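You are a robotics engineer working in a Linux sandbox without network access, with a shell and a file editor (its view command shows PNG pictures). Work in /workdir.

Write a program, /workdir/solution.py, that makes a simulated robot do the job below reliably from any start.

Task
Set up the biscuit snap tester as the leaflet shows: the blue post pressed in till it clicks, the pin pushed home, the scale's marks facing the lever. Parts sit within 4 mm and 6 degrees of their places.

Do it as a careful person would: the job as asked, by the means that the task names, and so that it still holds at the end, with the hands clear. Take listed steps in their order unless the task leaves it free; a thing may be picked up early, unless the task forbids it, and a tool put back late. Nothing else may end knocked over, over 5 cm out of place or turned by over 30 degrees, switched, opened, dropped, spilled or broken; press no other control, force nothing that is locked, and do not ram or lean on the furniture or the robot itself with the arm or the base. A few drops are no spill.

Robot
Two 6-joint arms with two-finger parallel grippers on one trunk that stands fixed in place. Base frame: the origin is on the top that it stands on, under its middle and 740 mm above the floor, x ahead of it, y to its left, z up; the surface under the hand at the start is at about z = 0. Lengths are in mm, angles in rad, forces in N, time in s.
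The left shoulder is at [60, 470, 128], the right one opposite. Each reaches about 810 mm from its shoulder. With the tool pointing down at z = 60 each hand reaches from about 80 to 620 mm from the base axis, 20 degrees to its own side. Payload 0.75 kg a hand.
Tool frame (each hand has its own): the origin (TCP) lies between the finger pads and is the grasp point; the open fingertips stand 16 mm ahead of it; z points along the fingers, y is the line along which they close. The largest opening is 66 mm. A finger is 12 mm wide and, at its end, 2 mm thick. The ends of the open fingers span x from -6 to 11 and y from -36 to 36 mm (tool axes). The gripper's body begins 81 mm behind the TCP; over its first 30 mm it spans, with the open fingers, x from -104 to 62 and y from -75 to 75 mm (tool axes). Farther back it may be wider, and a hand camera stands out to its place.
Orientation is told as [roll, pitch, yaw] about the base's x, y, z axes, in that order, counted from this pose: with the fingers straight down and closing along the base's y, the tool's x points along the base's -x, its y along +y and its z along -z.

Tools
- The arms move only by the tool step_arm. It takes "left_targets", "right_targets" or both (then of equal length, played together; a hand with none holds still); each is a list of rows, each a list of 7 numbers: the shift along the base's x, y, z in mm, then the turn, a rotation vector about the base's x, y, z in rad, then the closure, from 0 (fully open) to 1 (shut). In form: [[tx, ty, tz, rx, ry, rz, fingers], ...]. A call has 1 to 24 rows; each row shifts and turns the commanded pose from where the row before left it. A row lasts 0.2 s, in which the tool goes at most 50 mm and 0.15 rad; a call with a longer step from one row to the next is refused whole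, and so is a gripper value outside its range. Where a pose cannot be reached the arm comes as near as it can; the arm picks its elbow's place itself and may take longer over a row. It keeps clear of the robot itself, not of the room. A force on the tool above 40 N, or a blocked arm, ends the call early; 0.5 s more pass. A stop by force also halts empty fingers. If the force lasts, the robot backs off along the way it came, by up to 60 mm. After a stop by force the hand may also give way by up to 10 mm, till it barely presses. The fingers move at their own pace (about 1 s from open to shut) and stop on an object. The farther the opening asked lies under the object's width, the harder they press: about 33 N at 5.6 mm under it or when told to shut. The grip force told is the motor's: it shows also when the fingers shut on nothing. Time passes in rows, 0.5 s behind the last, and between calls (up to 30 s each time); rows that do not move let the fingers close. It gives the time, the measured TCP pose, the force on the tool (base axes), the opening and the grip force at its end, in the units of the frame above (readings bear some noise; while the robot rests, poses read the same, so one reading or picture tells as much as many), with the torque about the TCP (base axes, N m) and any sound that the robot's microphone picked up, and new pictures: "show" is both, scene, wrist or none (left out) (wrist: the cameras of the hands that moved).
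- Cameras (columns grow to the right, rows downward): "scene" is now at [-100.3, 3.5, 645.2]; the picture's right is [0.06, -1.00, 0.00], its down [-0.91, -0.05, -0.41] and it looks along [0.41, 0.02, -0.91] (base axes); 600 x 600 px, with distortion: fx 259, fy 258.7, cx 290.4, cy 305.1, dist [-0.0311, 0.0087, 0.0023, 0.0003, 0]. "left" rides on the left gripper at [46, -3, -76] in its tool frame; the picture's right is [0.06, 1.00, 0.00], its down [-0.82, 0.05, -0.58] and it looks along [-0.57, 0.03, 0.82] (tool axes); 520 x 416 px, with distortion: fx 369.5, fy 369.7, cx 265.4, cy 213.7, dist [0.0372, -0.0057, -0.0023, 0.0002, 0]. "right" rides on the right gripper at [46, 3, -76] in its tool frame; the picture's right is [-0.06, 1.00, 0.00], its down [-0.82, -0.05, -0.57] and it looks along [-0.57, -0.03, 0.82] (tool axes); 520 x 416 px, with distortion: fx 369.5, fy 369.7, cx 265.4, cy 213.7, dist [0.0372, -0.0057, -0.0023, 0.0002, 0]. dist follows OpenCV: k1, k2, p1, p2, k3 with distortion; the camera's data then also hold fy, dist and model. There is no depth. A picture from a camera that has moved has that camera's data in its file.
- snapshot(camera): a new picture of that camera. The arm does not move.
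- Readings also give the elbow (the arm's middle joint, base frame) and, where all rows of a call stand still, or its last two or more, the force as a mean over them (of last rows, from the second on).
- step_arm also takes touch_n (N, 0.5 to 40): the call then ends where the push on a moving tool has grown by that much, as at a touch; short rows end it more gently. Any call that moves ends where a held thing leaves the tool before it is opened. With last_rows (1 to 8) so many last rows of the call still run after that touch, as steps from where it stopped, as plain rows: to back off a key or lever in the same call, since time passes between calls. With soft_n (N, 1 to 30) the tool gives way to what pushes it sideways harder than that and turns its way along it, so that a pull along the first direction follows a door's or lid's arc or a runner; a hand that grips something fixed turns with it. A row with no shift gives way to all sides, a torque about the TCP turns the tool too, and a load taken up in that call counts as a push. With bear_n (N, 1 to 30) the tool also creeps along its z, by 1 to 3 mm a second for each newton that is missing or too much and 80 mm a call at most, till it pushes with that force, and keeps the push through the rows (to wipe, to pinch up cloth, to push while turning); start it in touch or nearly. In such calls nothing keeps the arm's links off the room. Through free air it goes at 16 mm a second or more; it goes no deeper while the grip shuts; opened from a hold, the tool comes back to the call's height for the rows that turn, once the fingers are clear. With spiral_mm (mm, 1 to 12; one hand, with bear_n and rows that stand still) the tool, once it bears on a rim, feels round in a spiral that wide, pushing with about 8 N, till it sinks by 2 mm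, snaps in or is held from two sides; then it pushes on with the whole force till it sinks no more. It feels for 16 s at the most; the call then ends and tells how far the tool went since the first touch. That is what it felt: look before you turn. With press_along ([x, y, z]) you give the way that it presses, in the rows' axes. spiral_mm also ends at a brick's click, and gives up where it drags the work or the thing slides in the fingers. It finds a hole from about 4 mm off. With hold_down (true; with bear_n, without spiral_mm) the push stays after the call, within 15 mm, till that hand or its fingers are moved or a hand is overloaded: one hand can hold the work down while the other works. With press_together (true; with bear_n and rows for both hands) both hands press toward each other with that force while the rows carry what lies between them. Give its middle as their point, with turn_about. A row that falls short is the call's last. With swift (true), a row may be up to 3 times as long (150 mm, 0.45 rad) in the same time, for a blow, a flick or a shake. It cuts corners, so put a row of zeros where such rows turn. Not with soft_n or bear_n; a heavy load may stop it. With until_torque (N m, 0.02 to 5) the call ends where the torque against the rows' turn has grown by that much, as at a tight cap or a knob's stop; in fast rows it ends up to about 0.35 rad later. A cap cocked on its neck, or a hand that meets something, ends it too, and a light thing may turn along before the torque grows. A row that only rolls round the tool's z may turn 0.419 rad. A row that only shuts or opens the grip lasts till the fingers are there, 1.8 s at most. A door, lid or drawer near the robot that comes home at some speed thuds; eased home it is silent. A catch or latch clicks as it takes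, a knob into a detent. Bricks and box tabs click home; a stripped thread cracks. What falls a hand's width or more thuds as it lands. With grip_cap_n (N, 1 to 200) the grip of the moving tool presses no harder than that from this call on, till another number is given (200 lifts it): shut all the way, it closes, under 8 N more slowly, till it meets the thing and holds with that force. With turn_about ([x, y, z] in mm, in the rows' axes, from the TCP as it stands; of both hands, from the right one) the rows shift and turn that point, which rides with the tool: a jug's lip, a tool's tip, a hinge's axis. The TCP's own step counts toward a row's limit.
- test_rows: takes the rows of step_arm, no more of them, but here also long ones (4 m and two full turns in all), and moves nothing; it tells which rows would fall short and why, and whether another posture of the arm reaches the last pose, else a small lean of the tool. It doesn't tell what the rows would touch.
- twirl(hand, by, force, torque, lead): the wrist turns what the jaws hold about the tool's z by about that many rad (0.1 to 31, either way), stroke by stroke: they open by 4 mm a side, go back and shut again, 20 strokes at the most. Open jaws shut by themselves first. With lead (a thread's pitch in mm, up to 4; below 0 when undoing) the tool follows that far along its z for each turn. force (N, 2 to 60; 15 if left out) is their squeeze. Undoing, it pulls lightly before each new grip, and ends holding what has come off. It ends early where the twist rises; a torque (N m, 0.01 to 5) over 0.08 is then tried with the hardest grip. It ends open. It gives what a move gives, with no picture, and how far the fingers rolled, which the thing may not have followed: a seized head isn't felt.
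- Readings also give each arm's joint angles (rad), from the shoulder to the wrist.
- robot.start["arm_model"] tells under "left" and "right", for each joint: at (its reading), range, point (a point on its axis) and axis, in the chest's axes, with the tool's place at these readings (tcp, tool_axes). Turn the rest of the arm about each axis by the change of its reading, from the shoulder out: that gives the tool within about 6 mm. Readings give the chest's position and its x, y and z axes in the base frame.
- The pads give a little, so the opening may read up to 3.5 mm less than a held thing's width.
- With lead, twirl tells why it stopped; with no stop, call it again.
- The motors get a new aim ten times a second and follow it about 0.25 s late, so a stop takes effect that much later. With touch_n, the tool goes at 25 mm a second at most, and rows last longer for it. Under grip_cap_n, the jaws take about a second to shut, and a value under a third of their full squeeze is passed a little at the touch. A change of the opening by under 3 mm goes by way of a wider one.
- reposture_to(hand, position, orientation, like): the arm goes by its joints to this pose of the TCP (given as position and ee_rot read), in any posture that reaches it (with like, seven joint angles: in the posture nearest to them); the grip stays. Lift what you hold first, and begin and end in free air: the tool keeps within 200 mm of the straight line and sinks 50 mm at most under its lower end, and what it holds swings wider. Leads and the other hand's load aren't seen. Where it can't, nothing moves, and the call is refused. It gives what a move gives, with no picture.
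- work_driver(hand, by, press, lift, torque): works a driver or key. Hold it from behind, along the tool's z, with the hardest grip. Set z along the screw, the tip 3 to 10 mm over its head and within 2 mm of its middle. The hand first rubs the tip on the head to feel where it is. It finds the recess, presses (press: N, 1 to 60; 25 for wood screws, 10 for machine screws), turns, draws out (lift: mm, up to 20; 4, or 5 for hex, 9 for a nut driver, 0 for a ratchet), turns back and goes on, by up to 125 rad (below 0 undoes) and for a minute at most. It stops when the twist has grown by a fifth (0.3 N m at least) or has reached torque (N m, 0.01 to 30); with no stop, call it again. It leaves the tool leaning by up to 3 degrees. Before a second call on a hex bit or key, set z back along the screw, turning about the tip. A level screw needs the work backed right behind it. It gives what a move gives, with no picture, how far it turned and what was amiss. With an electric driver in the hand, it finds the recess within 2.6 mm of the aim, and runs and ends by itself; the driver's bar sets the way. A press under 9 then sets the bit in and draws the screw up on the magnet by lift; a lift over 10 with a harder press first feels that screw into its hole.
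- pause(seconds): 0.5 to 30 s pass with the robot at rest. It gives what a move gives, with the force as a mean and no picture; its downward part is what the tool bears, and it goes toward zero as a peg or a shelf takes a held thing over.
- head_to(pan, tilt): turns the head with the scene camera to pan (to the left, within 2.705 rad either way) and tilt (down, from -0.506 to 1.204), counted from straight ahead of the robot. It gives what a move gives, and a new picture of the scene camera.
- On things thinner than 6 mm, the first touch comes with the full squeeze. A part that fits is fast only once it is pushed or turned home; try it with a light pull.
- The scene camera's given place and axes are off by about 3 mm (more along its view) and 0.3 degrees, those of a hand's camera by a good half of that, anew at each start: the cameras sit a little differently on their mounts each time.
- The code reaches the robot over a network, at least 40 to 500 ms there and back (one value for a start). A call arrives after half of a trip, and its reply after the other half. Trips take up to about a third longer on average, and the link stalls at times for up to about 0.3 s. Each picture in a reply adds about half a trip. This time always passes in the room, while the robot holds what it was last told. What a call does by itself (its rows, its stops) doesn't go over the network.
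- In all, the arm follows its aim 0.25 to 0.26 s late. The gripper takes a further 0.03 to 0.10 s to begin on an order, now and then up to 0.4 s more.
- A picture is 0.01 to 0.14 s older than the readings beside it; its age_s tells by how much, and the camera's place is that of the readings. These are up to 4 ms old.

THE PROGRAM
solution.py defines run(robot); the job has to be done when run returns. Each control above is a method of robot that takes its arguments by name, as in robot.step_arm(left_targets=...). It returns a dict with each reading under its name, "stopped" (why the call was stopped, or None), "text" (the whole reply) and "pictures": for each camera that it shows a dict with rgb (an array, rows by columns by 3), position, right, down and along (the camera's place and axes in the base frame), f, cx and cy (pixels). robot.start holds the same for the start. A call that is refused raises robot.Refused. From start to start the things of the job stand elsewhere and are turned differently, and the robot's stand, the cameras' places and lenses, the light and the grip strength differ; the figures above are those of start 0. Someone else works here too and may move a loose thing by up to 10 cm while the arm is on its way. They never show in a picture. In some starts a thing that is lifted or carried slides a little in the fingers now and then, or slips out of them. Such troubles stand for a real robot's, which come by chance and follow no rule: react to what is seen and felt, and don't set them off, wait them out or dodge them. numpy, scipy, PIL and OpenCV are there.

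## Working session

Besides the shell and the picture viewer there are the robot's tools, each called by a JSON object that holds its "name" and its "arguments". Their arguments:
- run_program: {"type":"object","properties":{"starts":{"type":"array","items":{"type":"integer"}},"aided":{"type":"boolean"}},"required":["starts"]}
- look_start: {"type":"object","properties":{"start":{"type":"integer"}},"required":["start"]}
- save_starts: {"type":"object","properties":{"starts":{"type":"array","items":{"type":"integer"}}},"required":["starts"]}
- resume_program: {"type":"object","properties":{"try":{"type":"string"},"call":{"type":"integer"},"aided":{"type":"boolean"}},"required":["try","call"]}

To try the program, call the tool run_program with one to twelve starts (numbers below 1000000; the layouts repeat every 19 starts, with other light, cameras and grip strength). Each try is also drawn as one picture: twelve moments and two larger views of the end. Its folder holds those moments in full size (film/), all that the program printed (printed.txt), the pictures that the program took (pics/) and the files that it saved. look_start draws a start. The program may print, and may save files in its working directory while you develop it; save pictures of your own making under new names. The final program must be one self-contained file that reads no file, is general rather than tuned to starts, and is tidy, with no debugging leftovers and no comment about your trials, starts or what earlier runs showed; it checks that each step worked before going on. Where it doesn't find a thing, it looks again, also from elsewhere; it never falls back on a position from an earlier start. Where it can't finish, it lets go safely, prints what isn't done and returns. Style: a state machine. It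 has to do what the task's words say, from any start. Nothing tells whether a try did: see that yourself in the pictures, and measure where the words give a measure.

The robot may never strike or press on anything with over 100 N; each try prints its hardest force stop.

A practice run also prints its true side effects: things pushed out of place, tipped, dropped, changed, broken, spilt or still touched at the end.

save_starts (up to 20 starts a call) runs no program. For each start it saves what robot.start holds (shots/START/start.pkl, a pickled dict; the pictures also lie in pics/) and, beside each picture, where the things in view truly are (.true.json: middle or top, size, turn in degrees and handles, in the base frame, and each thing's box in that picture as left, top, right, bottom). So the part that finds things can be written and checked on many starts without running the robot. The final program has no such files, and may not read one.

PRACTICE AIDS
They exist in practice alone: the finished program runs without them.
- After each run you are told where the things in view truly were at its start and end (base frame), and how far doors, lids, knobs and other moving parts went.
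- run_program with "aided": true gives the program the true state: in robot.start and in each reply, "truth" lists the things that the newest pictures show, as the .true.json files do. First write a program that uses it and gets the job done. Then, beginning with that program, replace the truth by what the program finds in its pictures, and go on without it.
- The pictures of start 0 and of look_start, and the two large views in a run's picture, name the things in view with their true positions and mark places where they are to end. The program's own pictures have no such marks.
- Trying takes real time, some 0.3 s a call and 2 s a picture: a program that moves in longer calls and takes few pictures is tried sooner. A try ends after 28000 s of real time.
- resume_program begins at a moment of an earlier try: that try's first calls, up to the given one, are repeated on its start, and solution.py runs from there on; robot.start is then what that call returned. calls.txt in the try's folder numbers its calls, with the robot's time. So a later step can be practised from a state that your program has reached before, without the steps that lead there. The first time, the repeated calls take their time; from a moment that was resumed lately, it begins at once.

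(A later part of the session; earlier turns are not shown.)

```bash
cd /workdir && cat src/75_search.py src/45_world.py; cat rq 2>/dev/null || cat dev/rq
```

```text
@dataclass
class Find:
    """Where a thing may be: its match, the guess that led there (None for its old place) and that guess's leeway."""

    merit: float
    match: Match = None
    guess: np.ndarray = None
    leeway: np.ndarray = 0

    def __gt__(self, other):
        return self.merit > other.merit


class Search:
    """A picture laid flat on the table, in which things are sought by their colour and their outline."""

    CELL = 3.0
    TABLE = np.stack(np.mgrid[-75:700:CELL, -620:620:CELL, :1], -1)[:, :, 0]

    def __init__(self, sight):
        self.sight, self.world, self.picture = sight, sight.world, sight.picture
        self.eye, self.masks = self.world.pose(sight.camera), {}
        self.coarse = self.picture if sight.camera == "scene" else self.picture.halved()
        local = carry(inv(self.eye), self.TABLE)
        self.pixels = self.picture.project(local)
        self.shown = self.picture.within(self.pixels) & (local[..., 2] > 20)
        for screen, place, _ in sight.fixed:
            self.shown &= ~self.shadow(screen.solids, self.eye @ place, 12)
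        self.light = light = sample(self.picture.rgb, self.pixels).mean(-1)
        usual = np.median(light[self.shown]) if self.shown.any() else 0
        table = cv2.medianBlur(np.where(self.shown, light, usual).clip(0, 255).astype(np.uint8), 91)
        self.bright = ramp((light + 10) / (np.minimum(table, 1.6 * usual) + 10), 1.15, 1.5)

    def shadow(self, blocks, T, grow=0):
        """The cells of the table that some blocks hide."""
        mask, eye = np.zeros(self.TABLE.shape[:2], np.uint8), self.eye[:3, 3]
        for block in blocks:
            points = carry(T, [rim[0] for rim in block.rims(8)])
            flat = eye + (points - eye) / np.maximum(1 - points[:, 2:] / eye[2], 0.08)
            cells = (flat - self.TABLE[0, 0])[:, 1::-1] / self.CELL
            cv2.fillConvexPoly(mask, cv2.convexHull(np.round(8 * cells).astype(np.int32)), 1, shift=3)
        return cv2.dilate(mask, cv2.getStructuringElement(cv2.MORPH_ELLIPSE, (2 * int(grow / self.CELL) + 1,) * 2)) > 0

    def hidden(self, name):
        if name not in self.masks:
            self.masks[name] = self.shadow(SHAPES[kind_of(name)].solids, self.world.pose(name), 7)
        return self.masks[name]

    def evidence(self, colour, clear):
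        """How much each clear cell looks like a thing of this colour. The dark carrier shows by its round rim."""
        if colour in Picture.HUES:
            return sample(self.picture.colour(colour), self.pixels) * clear
        if colour != "dark":
            return sample(self.picture.colour("white"), self.pixels) * self.bright * clear
        gx, gy = np.gradient(cv2.GaussianBlur(np.log(self.light + 25), (0, 0), 0.7))
        field = (gx + 1j * gy) ** 2 / (gx ** 2 + gy ** 2 + 0.02 ** 2) * clear
        x, y = np.mgrid[-12:13, -12:13] * self.CELL
        ring = np.exp(2j * np.arctan2(y, x) - ((np.hypot(x, y) - 26) / 6) ** 2)
        votes = cv2.filter2D(field.real, -1, ring.real) + cv2.filter2D(field.imag, -1, ring.imag)
        return cv2.dilate(ramp(votes / np.abs(ring).sum(), 0.03, 0.4), np.ones((7, 7)))

    def blobs(self, evidence, size, most=7):
        """The places on the table with the most evidence for a thing of this radius."""
        blur = min(0.35 * size, 40) / self.CELL
        peaks = cv2.GaussianBlur(evidence.astype(np.float32), (0, 0), blur, borderType=cv2.BORDER_CONSTANT)
        if size < 100:
            peaks *= peaks == cv2.dilate(peaks, np.ones((5, 5)))
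        for _ in range(most):
            cell = np.unravel_index(peaks.argmax(), peaks.shape)
            if peaks[cell] < 0.08:
                return
            yield self.TABLE[cell]
            peaks[norm(self.TABLE - self.TABLE[cell]) < min(0.7 * size, 100)] = 0

    def over(self, place, height):
        """The point at this height that hides a place on the table."""
        return place + (self.eye[:3, 3] - place) * height / self.eye[2, 3]

    def guesses(self, kind, shape, blob, rest):
        """The likeliest poses (camera frame) at which a thing that rests in this way would hide that place."""
        back, eye, found = inv(self.eye), self.eye[:3, 3], []
        pitch = np.clip(5 * norm(blob - eye) / (shape.radius * self.coarse.focal[0]) / DEG, 4, 18)
        middle = shape.bulk[0].middle if kind == "pin" else shape.middle
        for T in headings(kind, rest, pitch):
            if kind == "leaflet" and T[0, 1] < 0.7:
                continue
            T = back @ pose(self.over(blob, carry(T, middle)[2]) - carry(T, middle)) @ T
            outline = Outline(self.coarse, shape, T, self.sight.fixed, 200)
            if len(outline.pixels) >= 12:
                shift, score = outline.best_shift(back[:3, :2].T, 0.55 * shape.radius)
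                found.append((score, pose(shift) @ T))
        return [T for score, T in sorted(found, key=lambda guess: -guess[0])[:4] if score > 0.3]

    def filled(self, shape, T, evidence, clear):
        """How well the evidence fills a shape's shadow and keeps out of its surroundings."""
        inside, around = (self.shadow(shape.bulk, T, grow) & clear for grow in (0, 6 + 0.15 * shape.radius))
        return 2 * evidence[inside].sum() / (inside.sum() + evidence[around].sum() + 1e-6)

    def fits(self, name, shape, T, evidence, clear):
        """The finds that a guess (camera frame) leads to: lying flat, and leaning if it may."""
        world, axes, strayed = self.world, np.kron(np.eye(2), self.eye[:3, :3].T), name in self.world.strayed
        for leeway in world.leeways(name, self.eye @ T):
            cov = axes @ (spread((6, 6, 1.5), (0.5, 0.5, 8)) + leeway) @ axes.T
            found = Match(self.picture, shape, T, T, cov, self.sight.screens([name], shape, T))
            flaws = 0.07 * leeway.any() + 0.3 * ramp(found.share - 0.2 * strayed, 0.65, 0.25)
            if strayed:
                flaws += 0.2 * ramp(world.room(self.eye @ found.T, part_balls(kind_of(name)), [name]), -4, -9)
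            if name not in ("carrier", "lever", "leaflet"):
                flaws += 0.6 * max(0.9 - self.filled(shape, self.eye @ found.T, evidence, clear), 0)
            yield Find(found.merit - flaws, found, self.eye @ T, leeway)

    def scan(self, name, floors=()):
        """A thing's likeliest place on the free table, or also on these floors."""
        world, kind, best = self.world, kind_of(name), Find(0.0)
        shape = world.laden(name, world.riders(name))
        clear = self.shown & ~np.any([self.hidden(other) for other in world.things([name, *floors])], 0)
        evidence = self.evidence(shape.colour, clear)
        if kind == "scale":
            evidence = np.maximum(evidence, self.evidence("red", clear))
        for blob in self.blobs(evidence, shape.radius):
            heights = world.floors(self.over(blob, 30)) if floors else [0]
            for height, (fallen, rest) in product(heights, enumerate(RESTS[kind])):
                for T in self.guesses(kind, shape, blob, raised(rest, height)):
                    new = max(self.fits(name, shape, T, evidence, clear))
                    new.merit -= bool(fallen) * min(0.02 + 12 / (new.match.length + 1), 0.12)
                    best = max(best, new)
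                    if new.merit < max(best.merit, 0.6) - 0.25:
                        break
            if best.merit > (0.7 if shape.radius > 100 else 0.8):
                break
        return best

    def best(self, name):
        """A thing's likeliest place: on the table, where it belongs, or on something that it has fallen onto."""
        world, best = self.world, Find(0.0)
        if self.sight.camera != "scene" and world.parent[name] and world.known(world.parent[name]):
            found = self.sight.find(name, (), spread(3, 3))
            best = Find((found.merit + 0.05) * (found.length > 60 and found.merit > 0.6), found)
        for floors in [(), FLOORS][:1 + (name in world.strayed)]:
            if best.merit < 0.8:
                best = max(best, self.scan(name, floors))
        return best

    def find(self, name):
        """Whether a thing shows anywhere in the picture. If so, it is believed there."""
        world, best = self.world, self.best(name)
        if best.merit < (0.68 if name == "carrier" else 0.56):
            return False
        if best.guess is None:
            world.missing.discard(name)
            world.loosen(name, spread(2, 2))
        else:
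            world.stand(name, best.guess, 10, 15)
            world.loosen(name, best.leeway)
        self.sight.trust(name, best.match)
        world.loosen(name, spread((2, 2, 0), (0, 0, 80 / SHAPES[kind_of(name)].radius)) + 0.3 * best.leeway)
        self.masks.pop(name, None)
        return True
class World(Belief):
    """The belief, with the shapes of the things in it."""

    def __init__(self):
        super().__init__()
        self.missing, self.strayed, self.clicked = set(THINGS), set(), False
        for name in ("mast", "head") + THINGS:
            self.put(name, None, pose((300 * X - 1000 * Z) * (name in THINGS)), spread(0, 0))
        self.put("scene", "head", np.eye(4), spread((3, 3, 5), 0.35))
        for cradle, riders in CRADLES.items():
            for name, place in riders.items():
                self.put(name, cradle, pose(place), spread((0.8, 1, 0.5), (0.7, 0.7, 1 if name == "lever" else 6)))
                self.missing.discard(name)

    def hear(self, sounds):
        """The blue post's catch snaps as it takes, and pops as it lets go."""
        for sound in re.findall("snap|click|pop", str(sounds)):
            self.clicked = sound != "pop"

    def known(self, name):
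        return name is None or (name not in self.missing and self.known(self.parent[name]))

    def things(self, skip=(), lost=False):
        """The things whose places are known; with lost, also those that may still be where they were last."""
        return [name for name in self.rows
                if kind_of(name) in SHAPES and name not in skip and (lost or self.known(name))]

    def riders(self, name):
        """The parts that lie on a thing, or on one of those."""
        first = [other for other in THINGS if self.parent[other] == name and other not in self.missing]
        return first + [rider for other in first for rider in self.riders(other)]

    def laden(self, name, riders):
        """The shape of a thing together with some parts that lie on it."""
        shape = SHAPES[kind_of(name)]
        parts = [(SHAPES[kind_of(other)], self.pose(other, name)[:3, 3]) for other in riders]
        blocks = [block.moved(place, part.colour) for part, place in parts for block in part.solids + part.hollows]
        return Shape(shape.colour, *shape.solids, *shape.hollows, *blocks) if blocks else shape

    def seat(self, step):
        return self.pose(step.host) @ pose(step.seat)

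    def middle(self, name):
        return carry(self.pose(name), SHAPES[kind_of(name)].middle)

    def leeways(self, name, T):
        """How far a thing at this pose may be tilted and raised: not at all, or by what a strayed part touches."""
        shape, axes = SHAPES[kind_of(name)], np.kron(np.eye(2), T[:3, :3])
        yield spread(0, 0)
        if name in self.strayed and self.room(T, part_balls(kind_of(name)), [name]) < 10:
            tilts = np.minimum(9 / norm(skew(shape.high - shape.middle)) / DEG, 12)
            yield axes @ about(shape.middle, spread(4, tilts)) @ axes.T

    def stand(self, name, T, shift, angle):
        """Puts a thing on the table, known to within a shift (mm) and a turn (degrees)."""
        self.put(name, None, T, spread((shift, shift, 0.15), (0.1, 0.1, angle)))
        self.missing.discard(name)

    def settle(self, name):
        """No strayed part lies deeper than the table: where it seems so, the belief is put right."""
        if name in self.strayed and self.parent[name] is None:
            sunk = -lowest(self.pose(name), part_balls(kind_of(name)))
            self.fuse(name, None, raised(self.pose(name), sunk), spread(3 * Z * (sunk > 0.3), 0))

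    def lose(self, name):
        """Marks a thing as missing. Lost near its cradle or its seat, it may well lie in there."""
        self.missing.add(name)
        self.strayed |= {name} & set(SEATS)
        haunts = [(step.host, step.seat, 60) for step in STEPS if step.part == name]
        haunts += [(cradle, riders[name], 120) for cradle, riders in CRADLES.items() if name in riders]
        for host, place, near in haunts:
            if norm((self.pose(name, host)[:3, 3] - place)[:2]) < near:
                self.put(name, host, pose(place), spread(1, 1.5))
                break

    def floors(self, point):
        """The heights of what a part may lie on at this place."""
        blocks = [(block, carry(inv(self.pose(name)), point)) for name in self.things() if name in FLOORS
                  for block in SHAPES[name].solids]
        return {block.high[2] for block, (x, y, _) in blocks if block.distance(np.r_[x, y, block.high[2]]) < 15} or {0}

    def room(self, poses, balls, skip=(), enough=40.0):
        """For each pose, the least gap between the balls that ride on it and the things, up to enough."""
        poses = np.asarray(poses)
        points = balls[:, :3] @ np.swapaxes(poses[..., :3, :3], -1, -2) + poses[..., None, :3, 3]
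        radii = np.broadcast_to(balls[:, 3], points.shape[:-1])
        gaps = np.full(radii.shape, enough)
        for name in self.things(skip, lost=True):
            shape, local = SHAPES[kind_of(name)], carry(inv(self.pose(name)), points)
            near = np.maximum(shape.low - local, local - shape.high).max(-1) < gaps + radii
            if near.any():
                gaps[near] = np.minimum(gaps[near], shape.distance(local[near]) - radii[near])
        return gaps.min(-1)


def lowest(poses, balls):
    """For each pose, the height over the table of the balls that ride on it."""
    return (poses[..., 2, :3] @ balls[:, :3].T - balls[:, 3]).min(-1) + poses[..., 2, 3]


#!/bin/bash
export OMP_NUM_THREADS=1 OPENBLAS_NUM_THREADS=1; cd /workdir/dev; python3 rs.py "$@" | sed -E 's/  */ /g; s/True/T/; s/support/sup/; s/\[ /[/; s/([^0-9])0\./\1./g; s/ -?\.([] ])/ 0\1/g; s/up\[-?\. 0 1\.\]/UP/; s/ low -?\.[01]//; s/ sh1.00/ /' | cut -c1-130
```

```bash
cd /workdir && cat src/60_plan.py src/22_parts.py src/15_kinematics.py
```

```text
# ---------------------------------------------------------------- which hand, which hold, which way

@dataclass
class Move:
    """One pick and place: to the part's seat, or to a spot on the table for another hold or out of the way."""

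    step: Step
    arm: Arm
    hold: Hold
    spot: np.ndarray = None


class Planner:
    RELAY = 3.0  # what setting a part down on the way costs

    def __init__(self, world, arms):
        self.world, self.arms, self.shunned = world, arms, []

    def shun(self, arm, tool):
        """Makes tool poses like one that has failed dearer."""
        self.shunned.append((self.arms.index(arm), tool))

    def costs(self, part, places, choices, step=None, around=True):
        """What it costs to hold a part at some places, or to do a step there, by place, arm, twin and hold."""
        twins = KINDS[kind_of(part)].twins
        tools = np.asarray(places)[:, None, None] @ twins[:, None] @ np.array([hold.T for hold in choices])
        lean = np.arctan2(-tools[..., 2, 0], -tools[..., 2, 2]) / DEG
        steep = tools[..., 2, 2] < (-0.6 if step else -0.53)
        cost = np.where(steep, (lean / 45) ** 2 + 8 * tools[..., 2, 1] ** 2, np.inf)
        hover = 30 * Z
        if step:
            cost += 2 * ramp(lean, 10, 45) ** 2 + 8 * ramp(lean, 0, -45) ** 1.5
            hover = places[0][:3, :3] @ step.way * -(step.depth + 10)
        cost = np.stack([cost + np.maximum(arm.chain.strain(tools), arm.chain.strain(pose(hover) @ tools))
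                         for arm in self.arms], 1)
        for a, tool in self.shunned:
            cost[:, a] += 2 * np.exp(-(((tools - tool) / (0.2, 0.2, 0.2, 30)) ** 2).sum((-1, -2)))
        for k, hold in enumerate(choices):
            balls, fit = hand_balls(hold.width + 4), np.isfinite(cost[..., k]).any(1)
            poses, crowding = tools[:, :, k][fit], np.zeros(fit.shape)
            body = balls[balls[:, 3] > 10]
            tips, rest = np.where(lowest(poses, balls) > 1.2, 10.0, 0), lowest(poses, body)
            if around:
                tips = np.minimum(tips, self.world.room(poses, balls, [part], 10.0))
                rest = np.minimum(rest, self.world.room(poses, body, [part], 20.0))
            tight = 2 * ramp(tips, 10, 0) ** 2 + 2 * ramp(rest, 20, 3) ** 2
            crowding[fit] = np.where((tips > 0.5) & (rest > 3), tight, np.inf)
            if step:
                crowding[fit] += 5 * ramp(self.outlook(pose(hover) @ poses, hold, step), 450, 50) ** 2
            cost[..., k] += crowding[:, None]
        return cost

    def outlook(self, tools, hold, step):
        """About how many pixels of edges to steer a step by the camera has in view from these tool poses."""
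        world, arm = self.world, self.arms[0]
        marks = np.concatenate([carry(world.pose(name), part_balls(kind_of(name))[:, :3])
                                for name in ("base", *step.marks)])
        mount, points = world.pose(arm.camera, arm.side), (marks - tools[:, None, :3, 3]) @ tools[:, :3, :3]
        rays = carry(inv(mount), points)
        shown = (np.abs(rays[..., :2]) < (0.66, 0.52) * rays[..., 2:]).all(-1)
        for screen, back in ((fingers(hold.width), np.eye(4)), (SHAPES[kind_of(step.part)], hold.T)):
            shown[shown] = ~screen.hides(carry(back, mount[:3, 3]), carry(back, points[shown]), 1)
        return (1500 * shown / norm(rays)).sum(-1)

    def spots(self, part):
        """Free places on the table for the part in its resting poses, with a cost for tight ones."""
        kind = kind_of(part)
        fallen = kind != "pin" and self.world.pose(part)[2, 2] < 0.7
        places = np.array([pose((x, y, 0)) @ T for rest in RESTS[kind][:None if fallen else 1]
                           for T in headings(kind, rest, 30 if fallen else 20)
                           for x, y in product(range(70, 460, 35), range(-350, 351, 35))])
        gaps = self.world.room(places, part_balls(kind), [part], 45.0)
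        return places[gaps > 22], ramp(gaps[gaps > 22], 45, 22)

    def parking(self, move, least=0):
        """The best spot for setting down a move's part, at least this far from where it is; None if there is none."""
        part, hand = move.step.part, self.arms.index(move.arm)
        spots, tight = self.spots(part)
        ways = norm(spots[:, :3, 3] - self.world.middle(part))
        costs = self.costs(part, spots, [move.hold], around=False)[:, hand].min((1, 2))
        for spot in spots[np.argsort(costs + tight + ways / 300 + 5 * (ways < least))[:200]]:
            if self.costs(part, [spot], [move.hold])[0, hand].min() < max(costs.min() + 2, 5):
                return spot
        return None

    def plan(self, step, arm=None):
        """The next move that brings a part toward its seat, or None. An arm that is given is preferred."""
        for _ in range(25):
            move = self.cheapest(step, arm) or self.clearing(step, arm)
            if move is None or move.arm.reaches(self.world.pose(move.step.part) @ move.hold.T):
                return move
            self.shun(move.arm, self.world.pose(move.step.part) @ move.hold.T)
        return None

    def picks(self, part, arm):
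        """What it costs to pick a part up, by arm, twin and hold."""
        choices, changes = KINDS[kind_of(part)].holds, [[[arm not in (None, other)]] for other in self.arms]
        return self.costs(part, [self.world.pose(part)], choices)[0] + [hold.cost for hold in choices] + changes

    def choice(self, step, costs):
        """The move that costs least, with the indices of its arm and hold."""
        kind, (a, twin, k) = KINDS[kind_of(step.part)], np.unravel_index(costs.argmin(), costs.shape)
        hold = Hold(kind.twins[twin] @ kind.holds[k].T, kind.holds[k].width, costs.min())
        return Move(step, self.arms[a], hold), (a, k)

    def cheapest(self, step, arm):
        picks = self.picks(step.part, arm)
        onward = self.costs(step.part, [self.world.seat(step)], KINDS[kind_of(step.part)].holds, step)[0].min(1)
        stops = np.full(onward.shape, -1)
        if np.isfinite(picks.min()) and (picks + onward[:, None]).min() > self.RELAY + 1:
            spots, tight = self.spots(step.part)
            onward, stops = self.relays(step.part, picks.min(1), onward, spots, tight)
        move, index = self.choice(step, picks + onward[:, None])
        if stops[index] >= 0:
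            move.spot = spots[stops[index]]
        return move if np.isfinite(move.hold.cost) else None

    def clearing(self, step, arm):
        """A move that takes the nearest loose neighbour out of a part's way, or None."""
        world, above = self.world, self.world.middle(step.part) + 40 * Z
        loose = [other for other in STEPS
                 if other is not step and world.known(other.part) and not world.parent[other.part]]
        for other in sorted(loose, key=lambda other: norm(world.middle(other.part) - above)):
            move, _ = self.choice(other, self.picks(other.part, arm))
            if np.isfinite(move.hold.cost) and norm(world.middle(other.part) - above) < 100:
                move.spot = self.parking(move, 200)
                return None if move.spot is None else move
        return None

    def relays(self, part, picks, direct, spots, tight):
        """For each arm and hold, the cost of the way on with up to two stops, and the spot of the first stop."""
        choices = KINDS[kind_of(part)].holds
        extra = np.array([hold.cost for hold in choices])
        there, checked = self.costs(part, spots, choices, around=False).min(2), set()
        while True:
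            onward, stops, tables = direct, np.full(direct.shape, -1), []
            for _ in range(2):
                afresh = (there + onward + extra).reshape(len(spots), -1)
                through = there + (afresh.min(1) + tight + self.RELAY)[:, None, None]
                tables.append((stops.ravel(), afresh.argmin(1)))
                stops = np.where(through.min(0) < direct, through.argmin(0), -1)
                onward = np.minimum(through.min(0), direct)
            first = stops.ravel()[(picks + onward).argmin()]
            later, best = tables[1]
            unchecked = list({first, later[best[first]]} - checked - {-1}) if first >= 0 else []
            if not unchecked:
                return onward, stops
            there[unchecked] = self.costs(part, spots[unchecked], choices).min(2)
            checked.update(unchecked)


# ---------------------------------------------------------------- how the parts are held and where they go

PAD_X, TIP_Z = 3.4, 16.3  # the fingers' middle line and their ends in the tool frame
PADS, TIPS = pose((PAD_X, 0, 8)), pose((PAD_X, 0, TIP_Z))
LEANS = (-45, -35, -25, -15, -5, 5, 12, 19, 26, 33, 39, 45)


@dataclass
class Hold:
    """A way to hold a part: the tool's pose in the part's frame, the width gripped, and how poor a hold it is."""

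    T: np.ndarray
    width: float
    cost: float


def holds(width, point, depths, yaws=(0,), back=0.0, cost=0.0, leans=LEANS, rolls=(0,)):
    """Holds whose fingers pass through a point, at every lean; a lean above zero lowers the camera."""
    return [Hold(pose(point, rot(X * roll * DEG) @ rot(Z * yaw * DEG) @ DOWN) @ pose(back * X, rot(-Y * lean * DEG))
                 @ pose((-PAD_X, 0, depth - TIP_Z)), width, cost + 0.08 * (max(depths) - depth))
            for roll, yaw, lean, depth in product(rolls, yaws, leans, depths)]


def rightings(width, heights, depths, yaws=(0,)):
    """Holds for a part that has fallen over."""
    leans = [way * lean for way in (-1, 1) for lean in (45, 67, 90, 130)]
    return [hold for z in heights for hold in holds(width, (0, 0, z), depths, yaws, 0, 1.5, leans)]


def pinches():
    """Holds on an end wall of the cup, for when it lies on its side."""
    return [hold for side, way in product((-1, 1), repeat=2)
            for hold in holds(3, (33.5, 6 * side, 23), (2,), (90 * way,), 0, 1.5, (45 * side * way,))]


def rollings(width, point, depth, roll):
    """Holds for a part that has rolled over about its length."""
    return holds(width, point, (depth,), (0, 180), 0, 1.5, (-15, 0, 15), (-roll, roll))


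def spins(axis, count):
    return np.array([turn(axis * 2 * np.pi * k / count) for k in range(count)])


@dataclass
class Kind:
    """A kind of part: the turns that leave it the same, and its holds."""

    twins: np.ndarray
    holds: list


def weight(width, height):
    twins = np.r_[spins(Z, 24), pose(height * Z) @ turn(np.pi * X) @ spins(Z, 24)]
    return Kind(twins, holds(width, (0, 0, 6), (4.5, 3, 1.5)) + holds(width, (0, 0, 6), (4,), cost=1.5, leans=(90,)))


KINDS = {
    "cup": Kind(spins(Z, 2), holds(38, (0, 0, 23), (6, 4), back=14)
                + rightings(38, (14,), (0,)) + rollings(28, (0, 0, 14), -8, 90) + pinches()),
    "support": Kind(spins(Z, 2), holds(12, (0, 0, 35), (5,), back=6) + holds(44, (0, 0, 32), (10,), (90,), cost=0.4)
                    + rightings(44, (10, 25), (0.5,), (90,)) + rightings(12, (22,), (6, -8))
                    + rollings(40, (0, 0, 20), 2, 90)),
    "guide": Kind(spins(Z, 2), holds(28, (0, 0, 52), (16,)) + holds(16, (0, 0, 40), (12,), (90,), cost=0.2)
                  + rightings(28, (10, 25, 42, 70), (2.5,)) + rightings(16, (10, 36, 70), (7, -6), (90,))),
    "pivot": Kind(spins(Z, 2), holds(32, (0, 0, 52), (16,)) + holds(26, (0, 0, 50), (14,), (90,), cost=0.2)
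                  + rightings(32, (10, 25, 45), (7, -4)) + rightings(26, (10, 45), (10, -6), (90,))),
    "biscuit": Kind(spins(Z, 2), holds(29, (0, 0, 5.5), (9, 3, 1), (90,))),
    "lever": Kind(spins(Z, 1), holds(12, (-14, 0, 0), (11,), (0, 180))
                  + rollings(18, (-14, 0, 0), 3.5, 90) + rollings(21.6, (-14, 0, 0), 2.1, 57)),
    "pin": Kind(spins(Y, 36), holds(18, (0, -10, 0), (5,), (90,))),
    "scale": Kind(spins(Z, 1), holds(6, (0, 0, 68), (16,), (0, 180), back=8)
                  + holds(44, (0, 0, 65), (16,), (90, 270), cost=0.4)
                  + rightings(44, (14,), (2,), (90, 270)) + rightings(44, (50,), (1,), (90, 270))),
    "carrier": Kind(spins(Z, 24), holds(8, (0, 0, 38), (14,))
                    + holds(52, (0, 0, 14), (3,), cost=1.5, leans=(-95, -70, 70, 95))),
    "large": weight(50, 12), "medium": weight(37, 11.8), "small": weight(28, 10.6),
}
WEIGHTS = {"lever": 0.9, "large": 1.0, "medium": 0.5, "small": 0.25}  # N, of the parts that bend an arm
PRESSES = holds(2, (0, 11.4, 87), (0,), (90, 270))  # the shut fingers on a prong of the blue post


@dataclass
class Step:
    """A step of the leaflet: a part, the thing that takes it, its seat there, and its way in from the first touch."""

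    part: str
    host: str
    seat: tuple
    depth: float
    marks: tuple = ()  # seated parts to steer by, besides the base
    way: tuple = (0, 0, -1)


STEPS = (
    Step("cup", "base", (0, 0, 8), 12),
    Step("support 1", "base", (0, 31, 8), 12, ("cup",)),
    Step("support 2", "base", (0, -31, 8), 12, ("cup", "support 1")),
    Step("guide", "base", (68, 0, 8), 12, ("support 1", "support 2")),
    Step("pivot", "base", (-115, 0, 8), 12),
    Step("biscuit", "base", (0, 0, 48), 5, ("support 1", "support 2", "guide")),
    Step("lever", "base", (-11.5, 0, 80), 24, ("pivot", "guide", "support 1", "support 2")),
    Step("pin", "pivot", (0, -16, 72), 38, ("pivot", "lever"), (0, 1, 0)),
    Step("scale", "base", (118, 44, 8), 12, ("guide",)),
    Step("carrier", "lever", (129.5, 0, -3), 12, ("guide", "scale", "lever")),
    Step("large", "carrier", (0, 0, 16), 44, ("guide", "scale", "carrier")),
    Step("medium", "carrier", (0, 0, 28), 32, ("guide", "scale", "large")),
    Step("small", "carrier", (0, 0, 39.8), 20.2, ("guide", "scale", "large", "medium")),
)
SEATS = {step.part: step.seat for step in STEPS}
THINGS = ("base", "leaflet", "holder", "rest", "cup", "scale", "pivot", "guide", "support 1", "support 2",
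          "large", "medium", "small", "carrier", "lever", "pin", "biscuit")  # the easiest to find come first


def kind_of(name):
    return name.split()[0]


@cache
def hand_balls(opening):
    """Balls (x, y, z, radius) in the tool frame that cover the fingers, the gripper, its camera and the wrist."""
    balls = [(*(a + (b - a) * share), 0.7 + 5 * share) for finger in fingers(opening).solids
             for b, a in zip(*finger.corners) for share in (0, 0.1, 0.2, 0.35, 0.5, 0.65, 0.8, 1)]
    balls += [(x, y, -88, 17) for x in (-12, 22) for y in range(-60, 61, 20)]
    balls += [(x, y, z, 17) for x in (-89, -68, -45) for y in (-12, 12) for z in (-98, -125)]
    balls += [(50, y, z, 17) for y in (-10, 10) for z in (-86, -105)]
    return np.array(balls + [(0, 0, z, 38) for z in (-130, -165, -200)])


@cache
def part_balls(kind):
    points = SHAPES[kind].point
    _, first = np.unique(np.round(points / 7), axis=0, return_index=True)
    return np.c_[points[first], np.zeros(len(first))]


def resting(kind, *tilts):
    """The poses in which a part lies on the table when tilted by these rotation vectors (degrees)."""
    poses = [turn(np.array(tilt) * DEG) for tilt in tilts]
    return [pose(-Z * carry(T, SHAPES[kind].point)[:, 2].min()) @ T for T in poses]


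RESTS = {
    "cup": resting("cup", 0 * X, 90 * X, 90 * Y),
    "support": resting("support", 0 * X, 90 * X, 90 * Y),
    "guide": resting("guide", 0 * X, 90 * Y, 90 * X),
    "pivot": resting("pivot", 0 * X, 90 * Y, 90 * X),
    "lever": resting("lever", -4.6 * Y, Y + 90 * X, Y - 90 * X, 180 * X),
    "pin": resting("pin", -7.5 * X, 90 * X),
    "scale": resting("scale", 0 * X, 93.6 * X, -93.6 * X, 90 * Y),
    "carrier": resting("carrier", 0 * X, 28.6 * X, 116.6 * X),
    **{kind: resting(kind, 0 * X, 90 * X) for kind in ("large", "medium", "small")},
}
RESTS.update({kind: [np.eye(4)] for kind in SHAPES if kind not in RESTS})
LIKENESSES = {  # turns about a part's middle that leave it looking much the same
    "cup": spins(X, 2), "support": spins(Y, 4), "guide": spins(X, 2), "pivot": spins(X, 2),
    "scale": [np.eye(4)] + [turn(np.pi * rest[2, :3]) for rest in RESTS["scale"][1:3]],
    "lever": [pose(6 * Z) @ end @ roll @ pose(-6 * Z) for end in spins(Z, 2) for roll in spins(X, 12)],
}


def headings(kind, rest, pitch):
    """A resting pose turned about the vertical in steps of pitch degrees, without repeats."""
    twins = KINDS[kind].twins if kind in KINDS else spins(Z, 1)
    repeats = ((rest @ twins)[:, 2, :3] @ rest[2, :3] > 0.9999).sum()
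    return [turn(Z * angle * DEG) @ rest for angle in np.arange(0, 359 / repeats if repeats < 5 else 1, pitch)]


# ---------------------------------------------------------------- arm geometry

class Chain:
    """An arm's six joints: waist, shoulder, elbow, forearm roll, wrist pitch, wrist roll."""

    CRANK, UPPER, FORE, HAND, REACH = 59.5, 300.0, 300.0, 200.0, 595.0
    AXES = (Z, Y, Y, Z, Y, Z)
    LOW = np.array([-2.7, -1.6, 0.57, -2.2, 0.25, -2.9])
    HIGH = np.array([2.7, 1.17, 2.9, 2.2, 2.12, 2.9])
    SPARE = np.array([0.1, 0.03, 0.1, 0.1, 0.06, 0.13])

    def __init__(self, shoulder):
        self.shoulder = np.array(shoulder, float)
        self.links = [pose(shift) for shift in
                      (self.shoulder, 0 * Z, (self.CRANK, 0, self.UPPER), self.FORE * Z, 0 * Z, 0 * Z, self.HAND * Z)]

    def frames(self, q, links):
        """The frame behind each joint, then the tool's."""
        frames = [np.eye(4)]
        for link, axis, angle in zip(links, self.AXES, q):
            frames.append(frames[-1] @ link @ turn(axis * angle))
        return frames[1:] + [frames[-1] @ links[-1]]

    def tool(self, q):
        return self.frames(q, self.links)[-1]

    def wrist(self, T):
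        return T[..., :3, 3] - self.HAND * T[..., :3, 2] - self.shoulder

    def joints(self, T):
        """Joint angles for one tool pose or an array of them."""
        x, y, z = np.moveaxis(self.wrist(T), -1, 0)
        upper, crank = np.hypot(self.CRANK, self.UPPER), np.arctan2(self.CRANK, self.UPPER)
        cosine = (x * x + y * y + z * z - upper ** 2 - self.FORE ** 2) / (2 * upper * self.FORE)
        bend = np.arccos(np.clip(cosine, -1, 1))
        rise = np.arctan2(np.hypot(x, y), z) - np.arctan2(self.FORE * np.sin(bend), upper + self.FORE * np.cos(bend))
        waist, slope = np.arctan2(y, x), rise + bend
        across = np.stack([-np.sin(waist), np.cos(waist), 0 * waist], -1)
        along = np.stack([np.cos(waist) * np.sin(slope), np.sin(waist) * np.sin(slope), np.cos(slope)], -1)
        M = np.stack([np.cross(across, along), across, along], -2) @ T[..., :3, :3]
        return np.stack([waist, rise - crank, bend + crank, np.arctan2(M[..., 1, 2], M[..., 0, 2]),
                         np.arccos(np.clip(M[..., 2, 2], -1, 1)), np.arctan2(M[..., 2, 1], -M[..., 2, 0])], -1)

    def body_room(self, T):
        """The room left till the robot stops the palm short of the arm's stand, or the forearm short of the mast."""
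        q = self.joints(T)
        waist, rise = q[..., 0], q[..., 1] + np.arctan2(self.CRANK, self.UPPER)
        elbow = self.UPPER * np.stack([np.cos(waist) * np.sin(rise), np.sin(waist) * np.sin(rise), np.cos(rise)], -1)
        forearm = self.shoulder + np.linspace(elbow, self.wrist(T), 5)
        mast = norm(np.cross(forearm - 27 * X, rot(-15 * DEG * Y) @ Z)).min(0) - 95
        return np.minimum(norm(T[..., :3, 3] - 80 * T[..., :3, 2] - self.shoulder + 58 * Z) - 180, mast)

    def strain(self, T):
        """A cost that grows near the ends of the arm's reach and is infinite beyond them."""
        q, reach, body = self.joints(T), norm(self.wrist(T)), self.body_room(T)
        room = np.minimum(q - self.LOW, self.HIGH - q).min(-1)
        cost = 1.5 * ramp(reach, 540, self.REACH) ** 2 + ramp(reach, 260, 180) + ramp(room, 0.2, 0)
        return np.where((room > 0) & (body > -25), cost + 3 * ramp(body, 25, -25), np.inf)

    def nearest(self, T):
        """Joint angles that come as near to a tool pose as the arm can."""
        wrist = self.wrist(T)
        beyond = unit(wrist) * max(norm(wrist) - self.REACH - 4, 0)
        return np.clip(self.joints(pose(-beyond) @ T), self.LOW - self.SPARE, self.HIGH + self.SPARE)
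```

```bash
cd /workdir && dev/lp 037_start134 505 569 | cut -c1-200 | head -100; cat src/21_models.py
```

```text
505 push [-.2 .1 23 -.4 .3 -3.3]
506 push [0 -.2 19.4 -.4 .4 -3.3]
507 push [-.2 .2 16.9 -.5 .5 -3.4]
508 push [0 .3 12.3 -.6 .6 -3.4]
509 push [-.4 0 9.4 -.8 .7 -4]
510 push [-.4 .1 5.2 -.9 .9 -4]
511 push [-.2 -.2 3.9 -.9 1 -4]
512 push [-.2 -.2 1 -1.1 1 -4.1]
512 RELEASE medium right
514 open 48.7 48.4
516 CHECK medium right
517 #666 p102 base+++ .84 s1 l1677 [-.6 .3 -.2 -.1 .2 -.2]
517 #667 p102 guide .83 s1 l547 [-.3 .1 -.4 .1 -.1 -.1]
517 #668 p102 scale .94 s0 l313 [-.1 0 0 0 0 .1]
517 #669 p102 large .93 s0 l306 [.1 .5 0 0 -.2 .1]
517 #670 p102 base .78 s1 l521 [-.2 .1 .1 -.1 .3 -.2]
517 #671 p102 medium .63 s0 l458 [.3 -.1 -.2 .1 .1 0]
517 seat [.2 -.1 -.1 .1 .1 0]
517 CHOOSE medium right
518 !! test_rows None {'every row is in reach': ''} []
518 plan small right w 28 lean 12 cost 3.1 [127.6 -314.1 21.2] spot None
518 APPROACH small right
521 #674 p103 small .83 s1 l463 [.1 -1.1 .1 .1 .5 -2.1]
522 !! test_rows None {'every row is in reach': ''} []
525 #676 p104 small .01 s0 l459 [-.1 -.5 .2 0 0 -.3]
525 SEEK small right
527 search p105 small False .00 up 1.00
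527 SURVEY small right
531 search p106 small False .48 up 1.00
532 search p107 small False .44 up 1.00
533 search p108 small False .48 up 1.00
533 CHOOSE small right
533 SEEK small right
535 search p109 small False .00 up 1.00
535 CHOOSE small right
535 SEEK small right
537 search p110 small False .00 up 1.00
537 CHOOSE small right
537 SEEK small right
539 search p111 small False .21 up 1.00
539 CHOOSE small right
539 SEEK small right
541 search p112 small False .17 up 1.00
541 CHOOSE small right
541 SEEK small right
543 search p113 small False .00 up 1.00
543 CHOOSE small right
543 SEEK small right
545 search p114 small False .03 up 1.00
545 CHOOSE small right
545 SEEK small right
547 search p115 small False .27 up 1.00
547 CHOOSE small right
547 SEEK small right
549 search p116 small False .26 up 1.00
549 CHOOSE small right
549 SEEK small right
551 search p117 small False .00 up 1.00
551 CHOOSE small right
551 SEEK small right
555 search p118 small False .00 up 1.00
555 CHOOSE small left
555 SEEK small left
557 search p119 small False .00 up 1.00
557 CHOOSE small left
557 SEEK small left
559 search p120 small False .00 up 1.00
559 CHOOSE small left
559 SEEK small left
561 search p121 small False .00 up 1.00
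561 CHOOSE small left
561 SEEK small left
563 search p122 small False .18 up 1.00
563 CHOOSE small left
563 SEEK small left
565 search p123 small False .13 up 1.00
565 CHOOSE small left
565 FINISH small left
566 open 75.9 65.9
569 open 75.8 65.8
def pocket(x, y, length, width):
    return Block((x - length / 2, x + length / 2), (y - width / 2, y + width / 2), (8, 20), hollow=True)


def prong(xs, ys, foot, top, chamfer):
    inset = [(a + chamfer + 0.05, b - chamfer - 0.05) for a, b in (xs, ys)]
    return Block(xs, ys, (foot, top - chamfer)), Wedge((top - chamfer, xs, ys), (top, *inset))


def fork(length, width, floor, top):
    xs = (-length / 2, length / 2)
    return (Block(length, width, (0, floor)), *prong(xs, (-width / 2, -6.8), floor, top, 1.9),
            *prong(xs, (6.8, width / 2), floor, top, 1.9))


def disc(width, height):
    return Shape("brass", Block(width, width, (0, height), axis=2), Block(9.7, 9.7, (0, height), axis=2, hollow=True))


@cache
def fingers(width):
    near, splay = width / 2, 5 * (1 - width / 66)
    return Shape("dark", *(Wedge((-60, (-14.5, 26.8), sorted((s * (near + splay), s * (near + 22.2)))),
                                 (16.3, (-1.6, 8.4), sorted((s * near, s * (near + 2))))) for s in (1, -1)))


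SHAPES = {
    "base": Shape("white", Block(310, 120, (0, 20)), pocket(-115, 0, 27, 33), pocket(0, 0, 71, 39),
                  pocket(0, 31, 45, 13), pocket(0, -31, 45, 13), pocket(68, 0, 17, 29), pocket(118, 44, 45, 17)),
    "cup": Shape("white", Block(70, 38, (0, 28), fillet=1.2, corner=4),
                 Block(64, 32, (3, 28), hollow=True, fillet=1.2, corner=1.5)),
    "support": Shape("red", Block(44, 12, (0, 40)), *prong((-22, -15.7), (-6, 6), 40, 45, 1.4),
                     *prong((15.7, 22), (-6, 6), 40, 45, 1.4)),
    "guide": Shape("green", *fork(16, 28, 48.7, 85)),
    "pivot": Shape("blue", *fork(26, 32, 62.5, 87), Block(8.9, 32, (67.55, 76.45), axis=1, hollow=True)),
    "scale": Shape("white", Block(44, 16, (0, 21), fillet=0.3), Block(44, 6, (21, 100), fillet=0.8)),
    "biscuit": Shape("wood", Block(29, 82, (0, 11), fillet=1.8, corner=2)),
    "rest": Shape("wood", Block(60, 100, (0, 3)), Block(16, 56, (3, 13))),
    "lever": Shape("metal", Block((-117.7, 119.5), 12, 18), Block((-139.5, -117.7), 26, 18, colour="dark"),
                   Block((119.5, 139.5), 20, 18), Wedge((-21, (8.5, 14.5), (-6, 6)), (-9, (3, 20), (-6, 6)), "dark"),
                   Block((125, 134), 9, 18, axis=2, hollow=True), Block((-108, -99), 12, 9, axis=1, hollow=True)),
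    "pin": Shape("brass", Block(18, (-16, 0), 18, axis=1, fillet=1.2),
                 Block(7.8, (0, 38), 7.8, axis=1, fillet=2.7, colour="metal")),
    "holder": Shape("wood", Block(200, 120, (0, 18)), Block((41.5, 50.5), (-34.5, -25.5), (3, 18), axis=2, hollow=True),
                    Block((-81, -67), (21, 49), (18, 34)), Block((67, 81), (21, 49), (18, 34)),
                    Block((-75, -55), (-38, -8), (18, 30))),
    "carrier": Shape("dark", Block(52, 52, (12, 16), axis=2), Block(8, 8, (16, 60), axis=2, fillet=2.7, colour="metal"),
                     Block(8, 8, (0, 12), axis=2, colour="metal")),
    "large": disc(50, 12), "medium": disc(37, 11.8), "small": disc(28, 10.6),
    "leaflet": Shape("white", Wedge((0, (-210, 210), (-100, 97)), (265, (-210, 210), (34, 39)))),
    "mast": Shape("metal", Block(112, 112, (0, 60), axis=2), Block(80, 80, (60, 115), axis=2),
                  Wedge((115, (-30, 22), (-22, 22)), (560, (-150, -100), (-18, 18)))),
    "stand": Shape("dark", Block((-200, 40), 204, (0, 20)), Block(210, 210, (0, 20), axis=2),
                   Block(150, 150, (20, 80), axis=2), Block(110, 110, (80, 160), axis=2)),
}
CRADLES = {"holder": {"lever": (3.5, 35, 43), "pin": (-65, -42, 34)}, "rest": {"biscuit": (0, 0, 13.3)}}
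FLOORS = ("base", *CRADLES)  # things that a part may fall onto
RED_BAND = np.array(list(product(range(-15, 16, 6), [-3], (30, 35, 40))))  # on the scale's marked side
```

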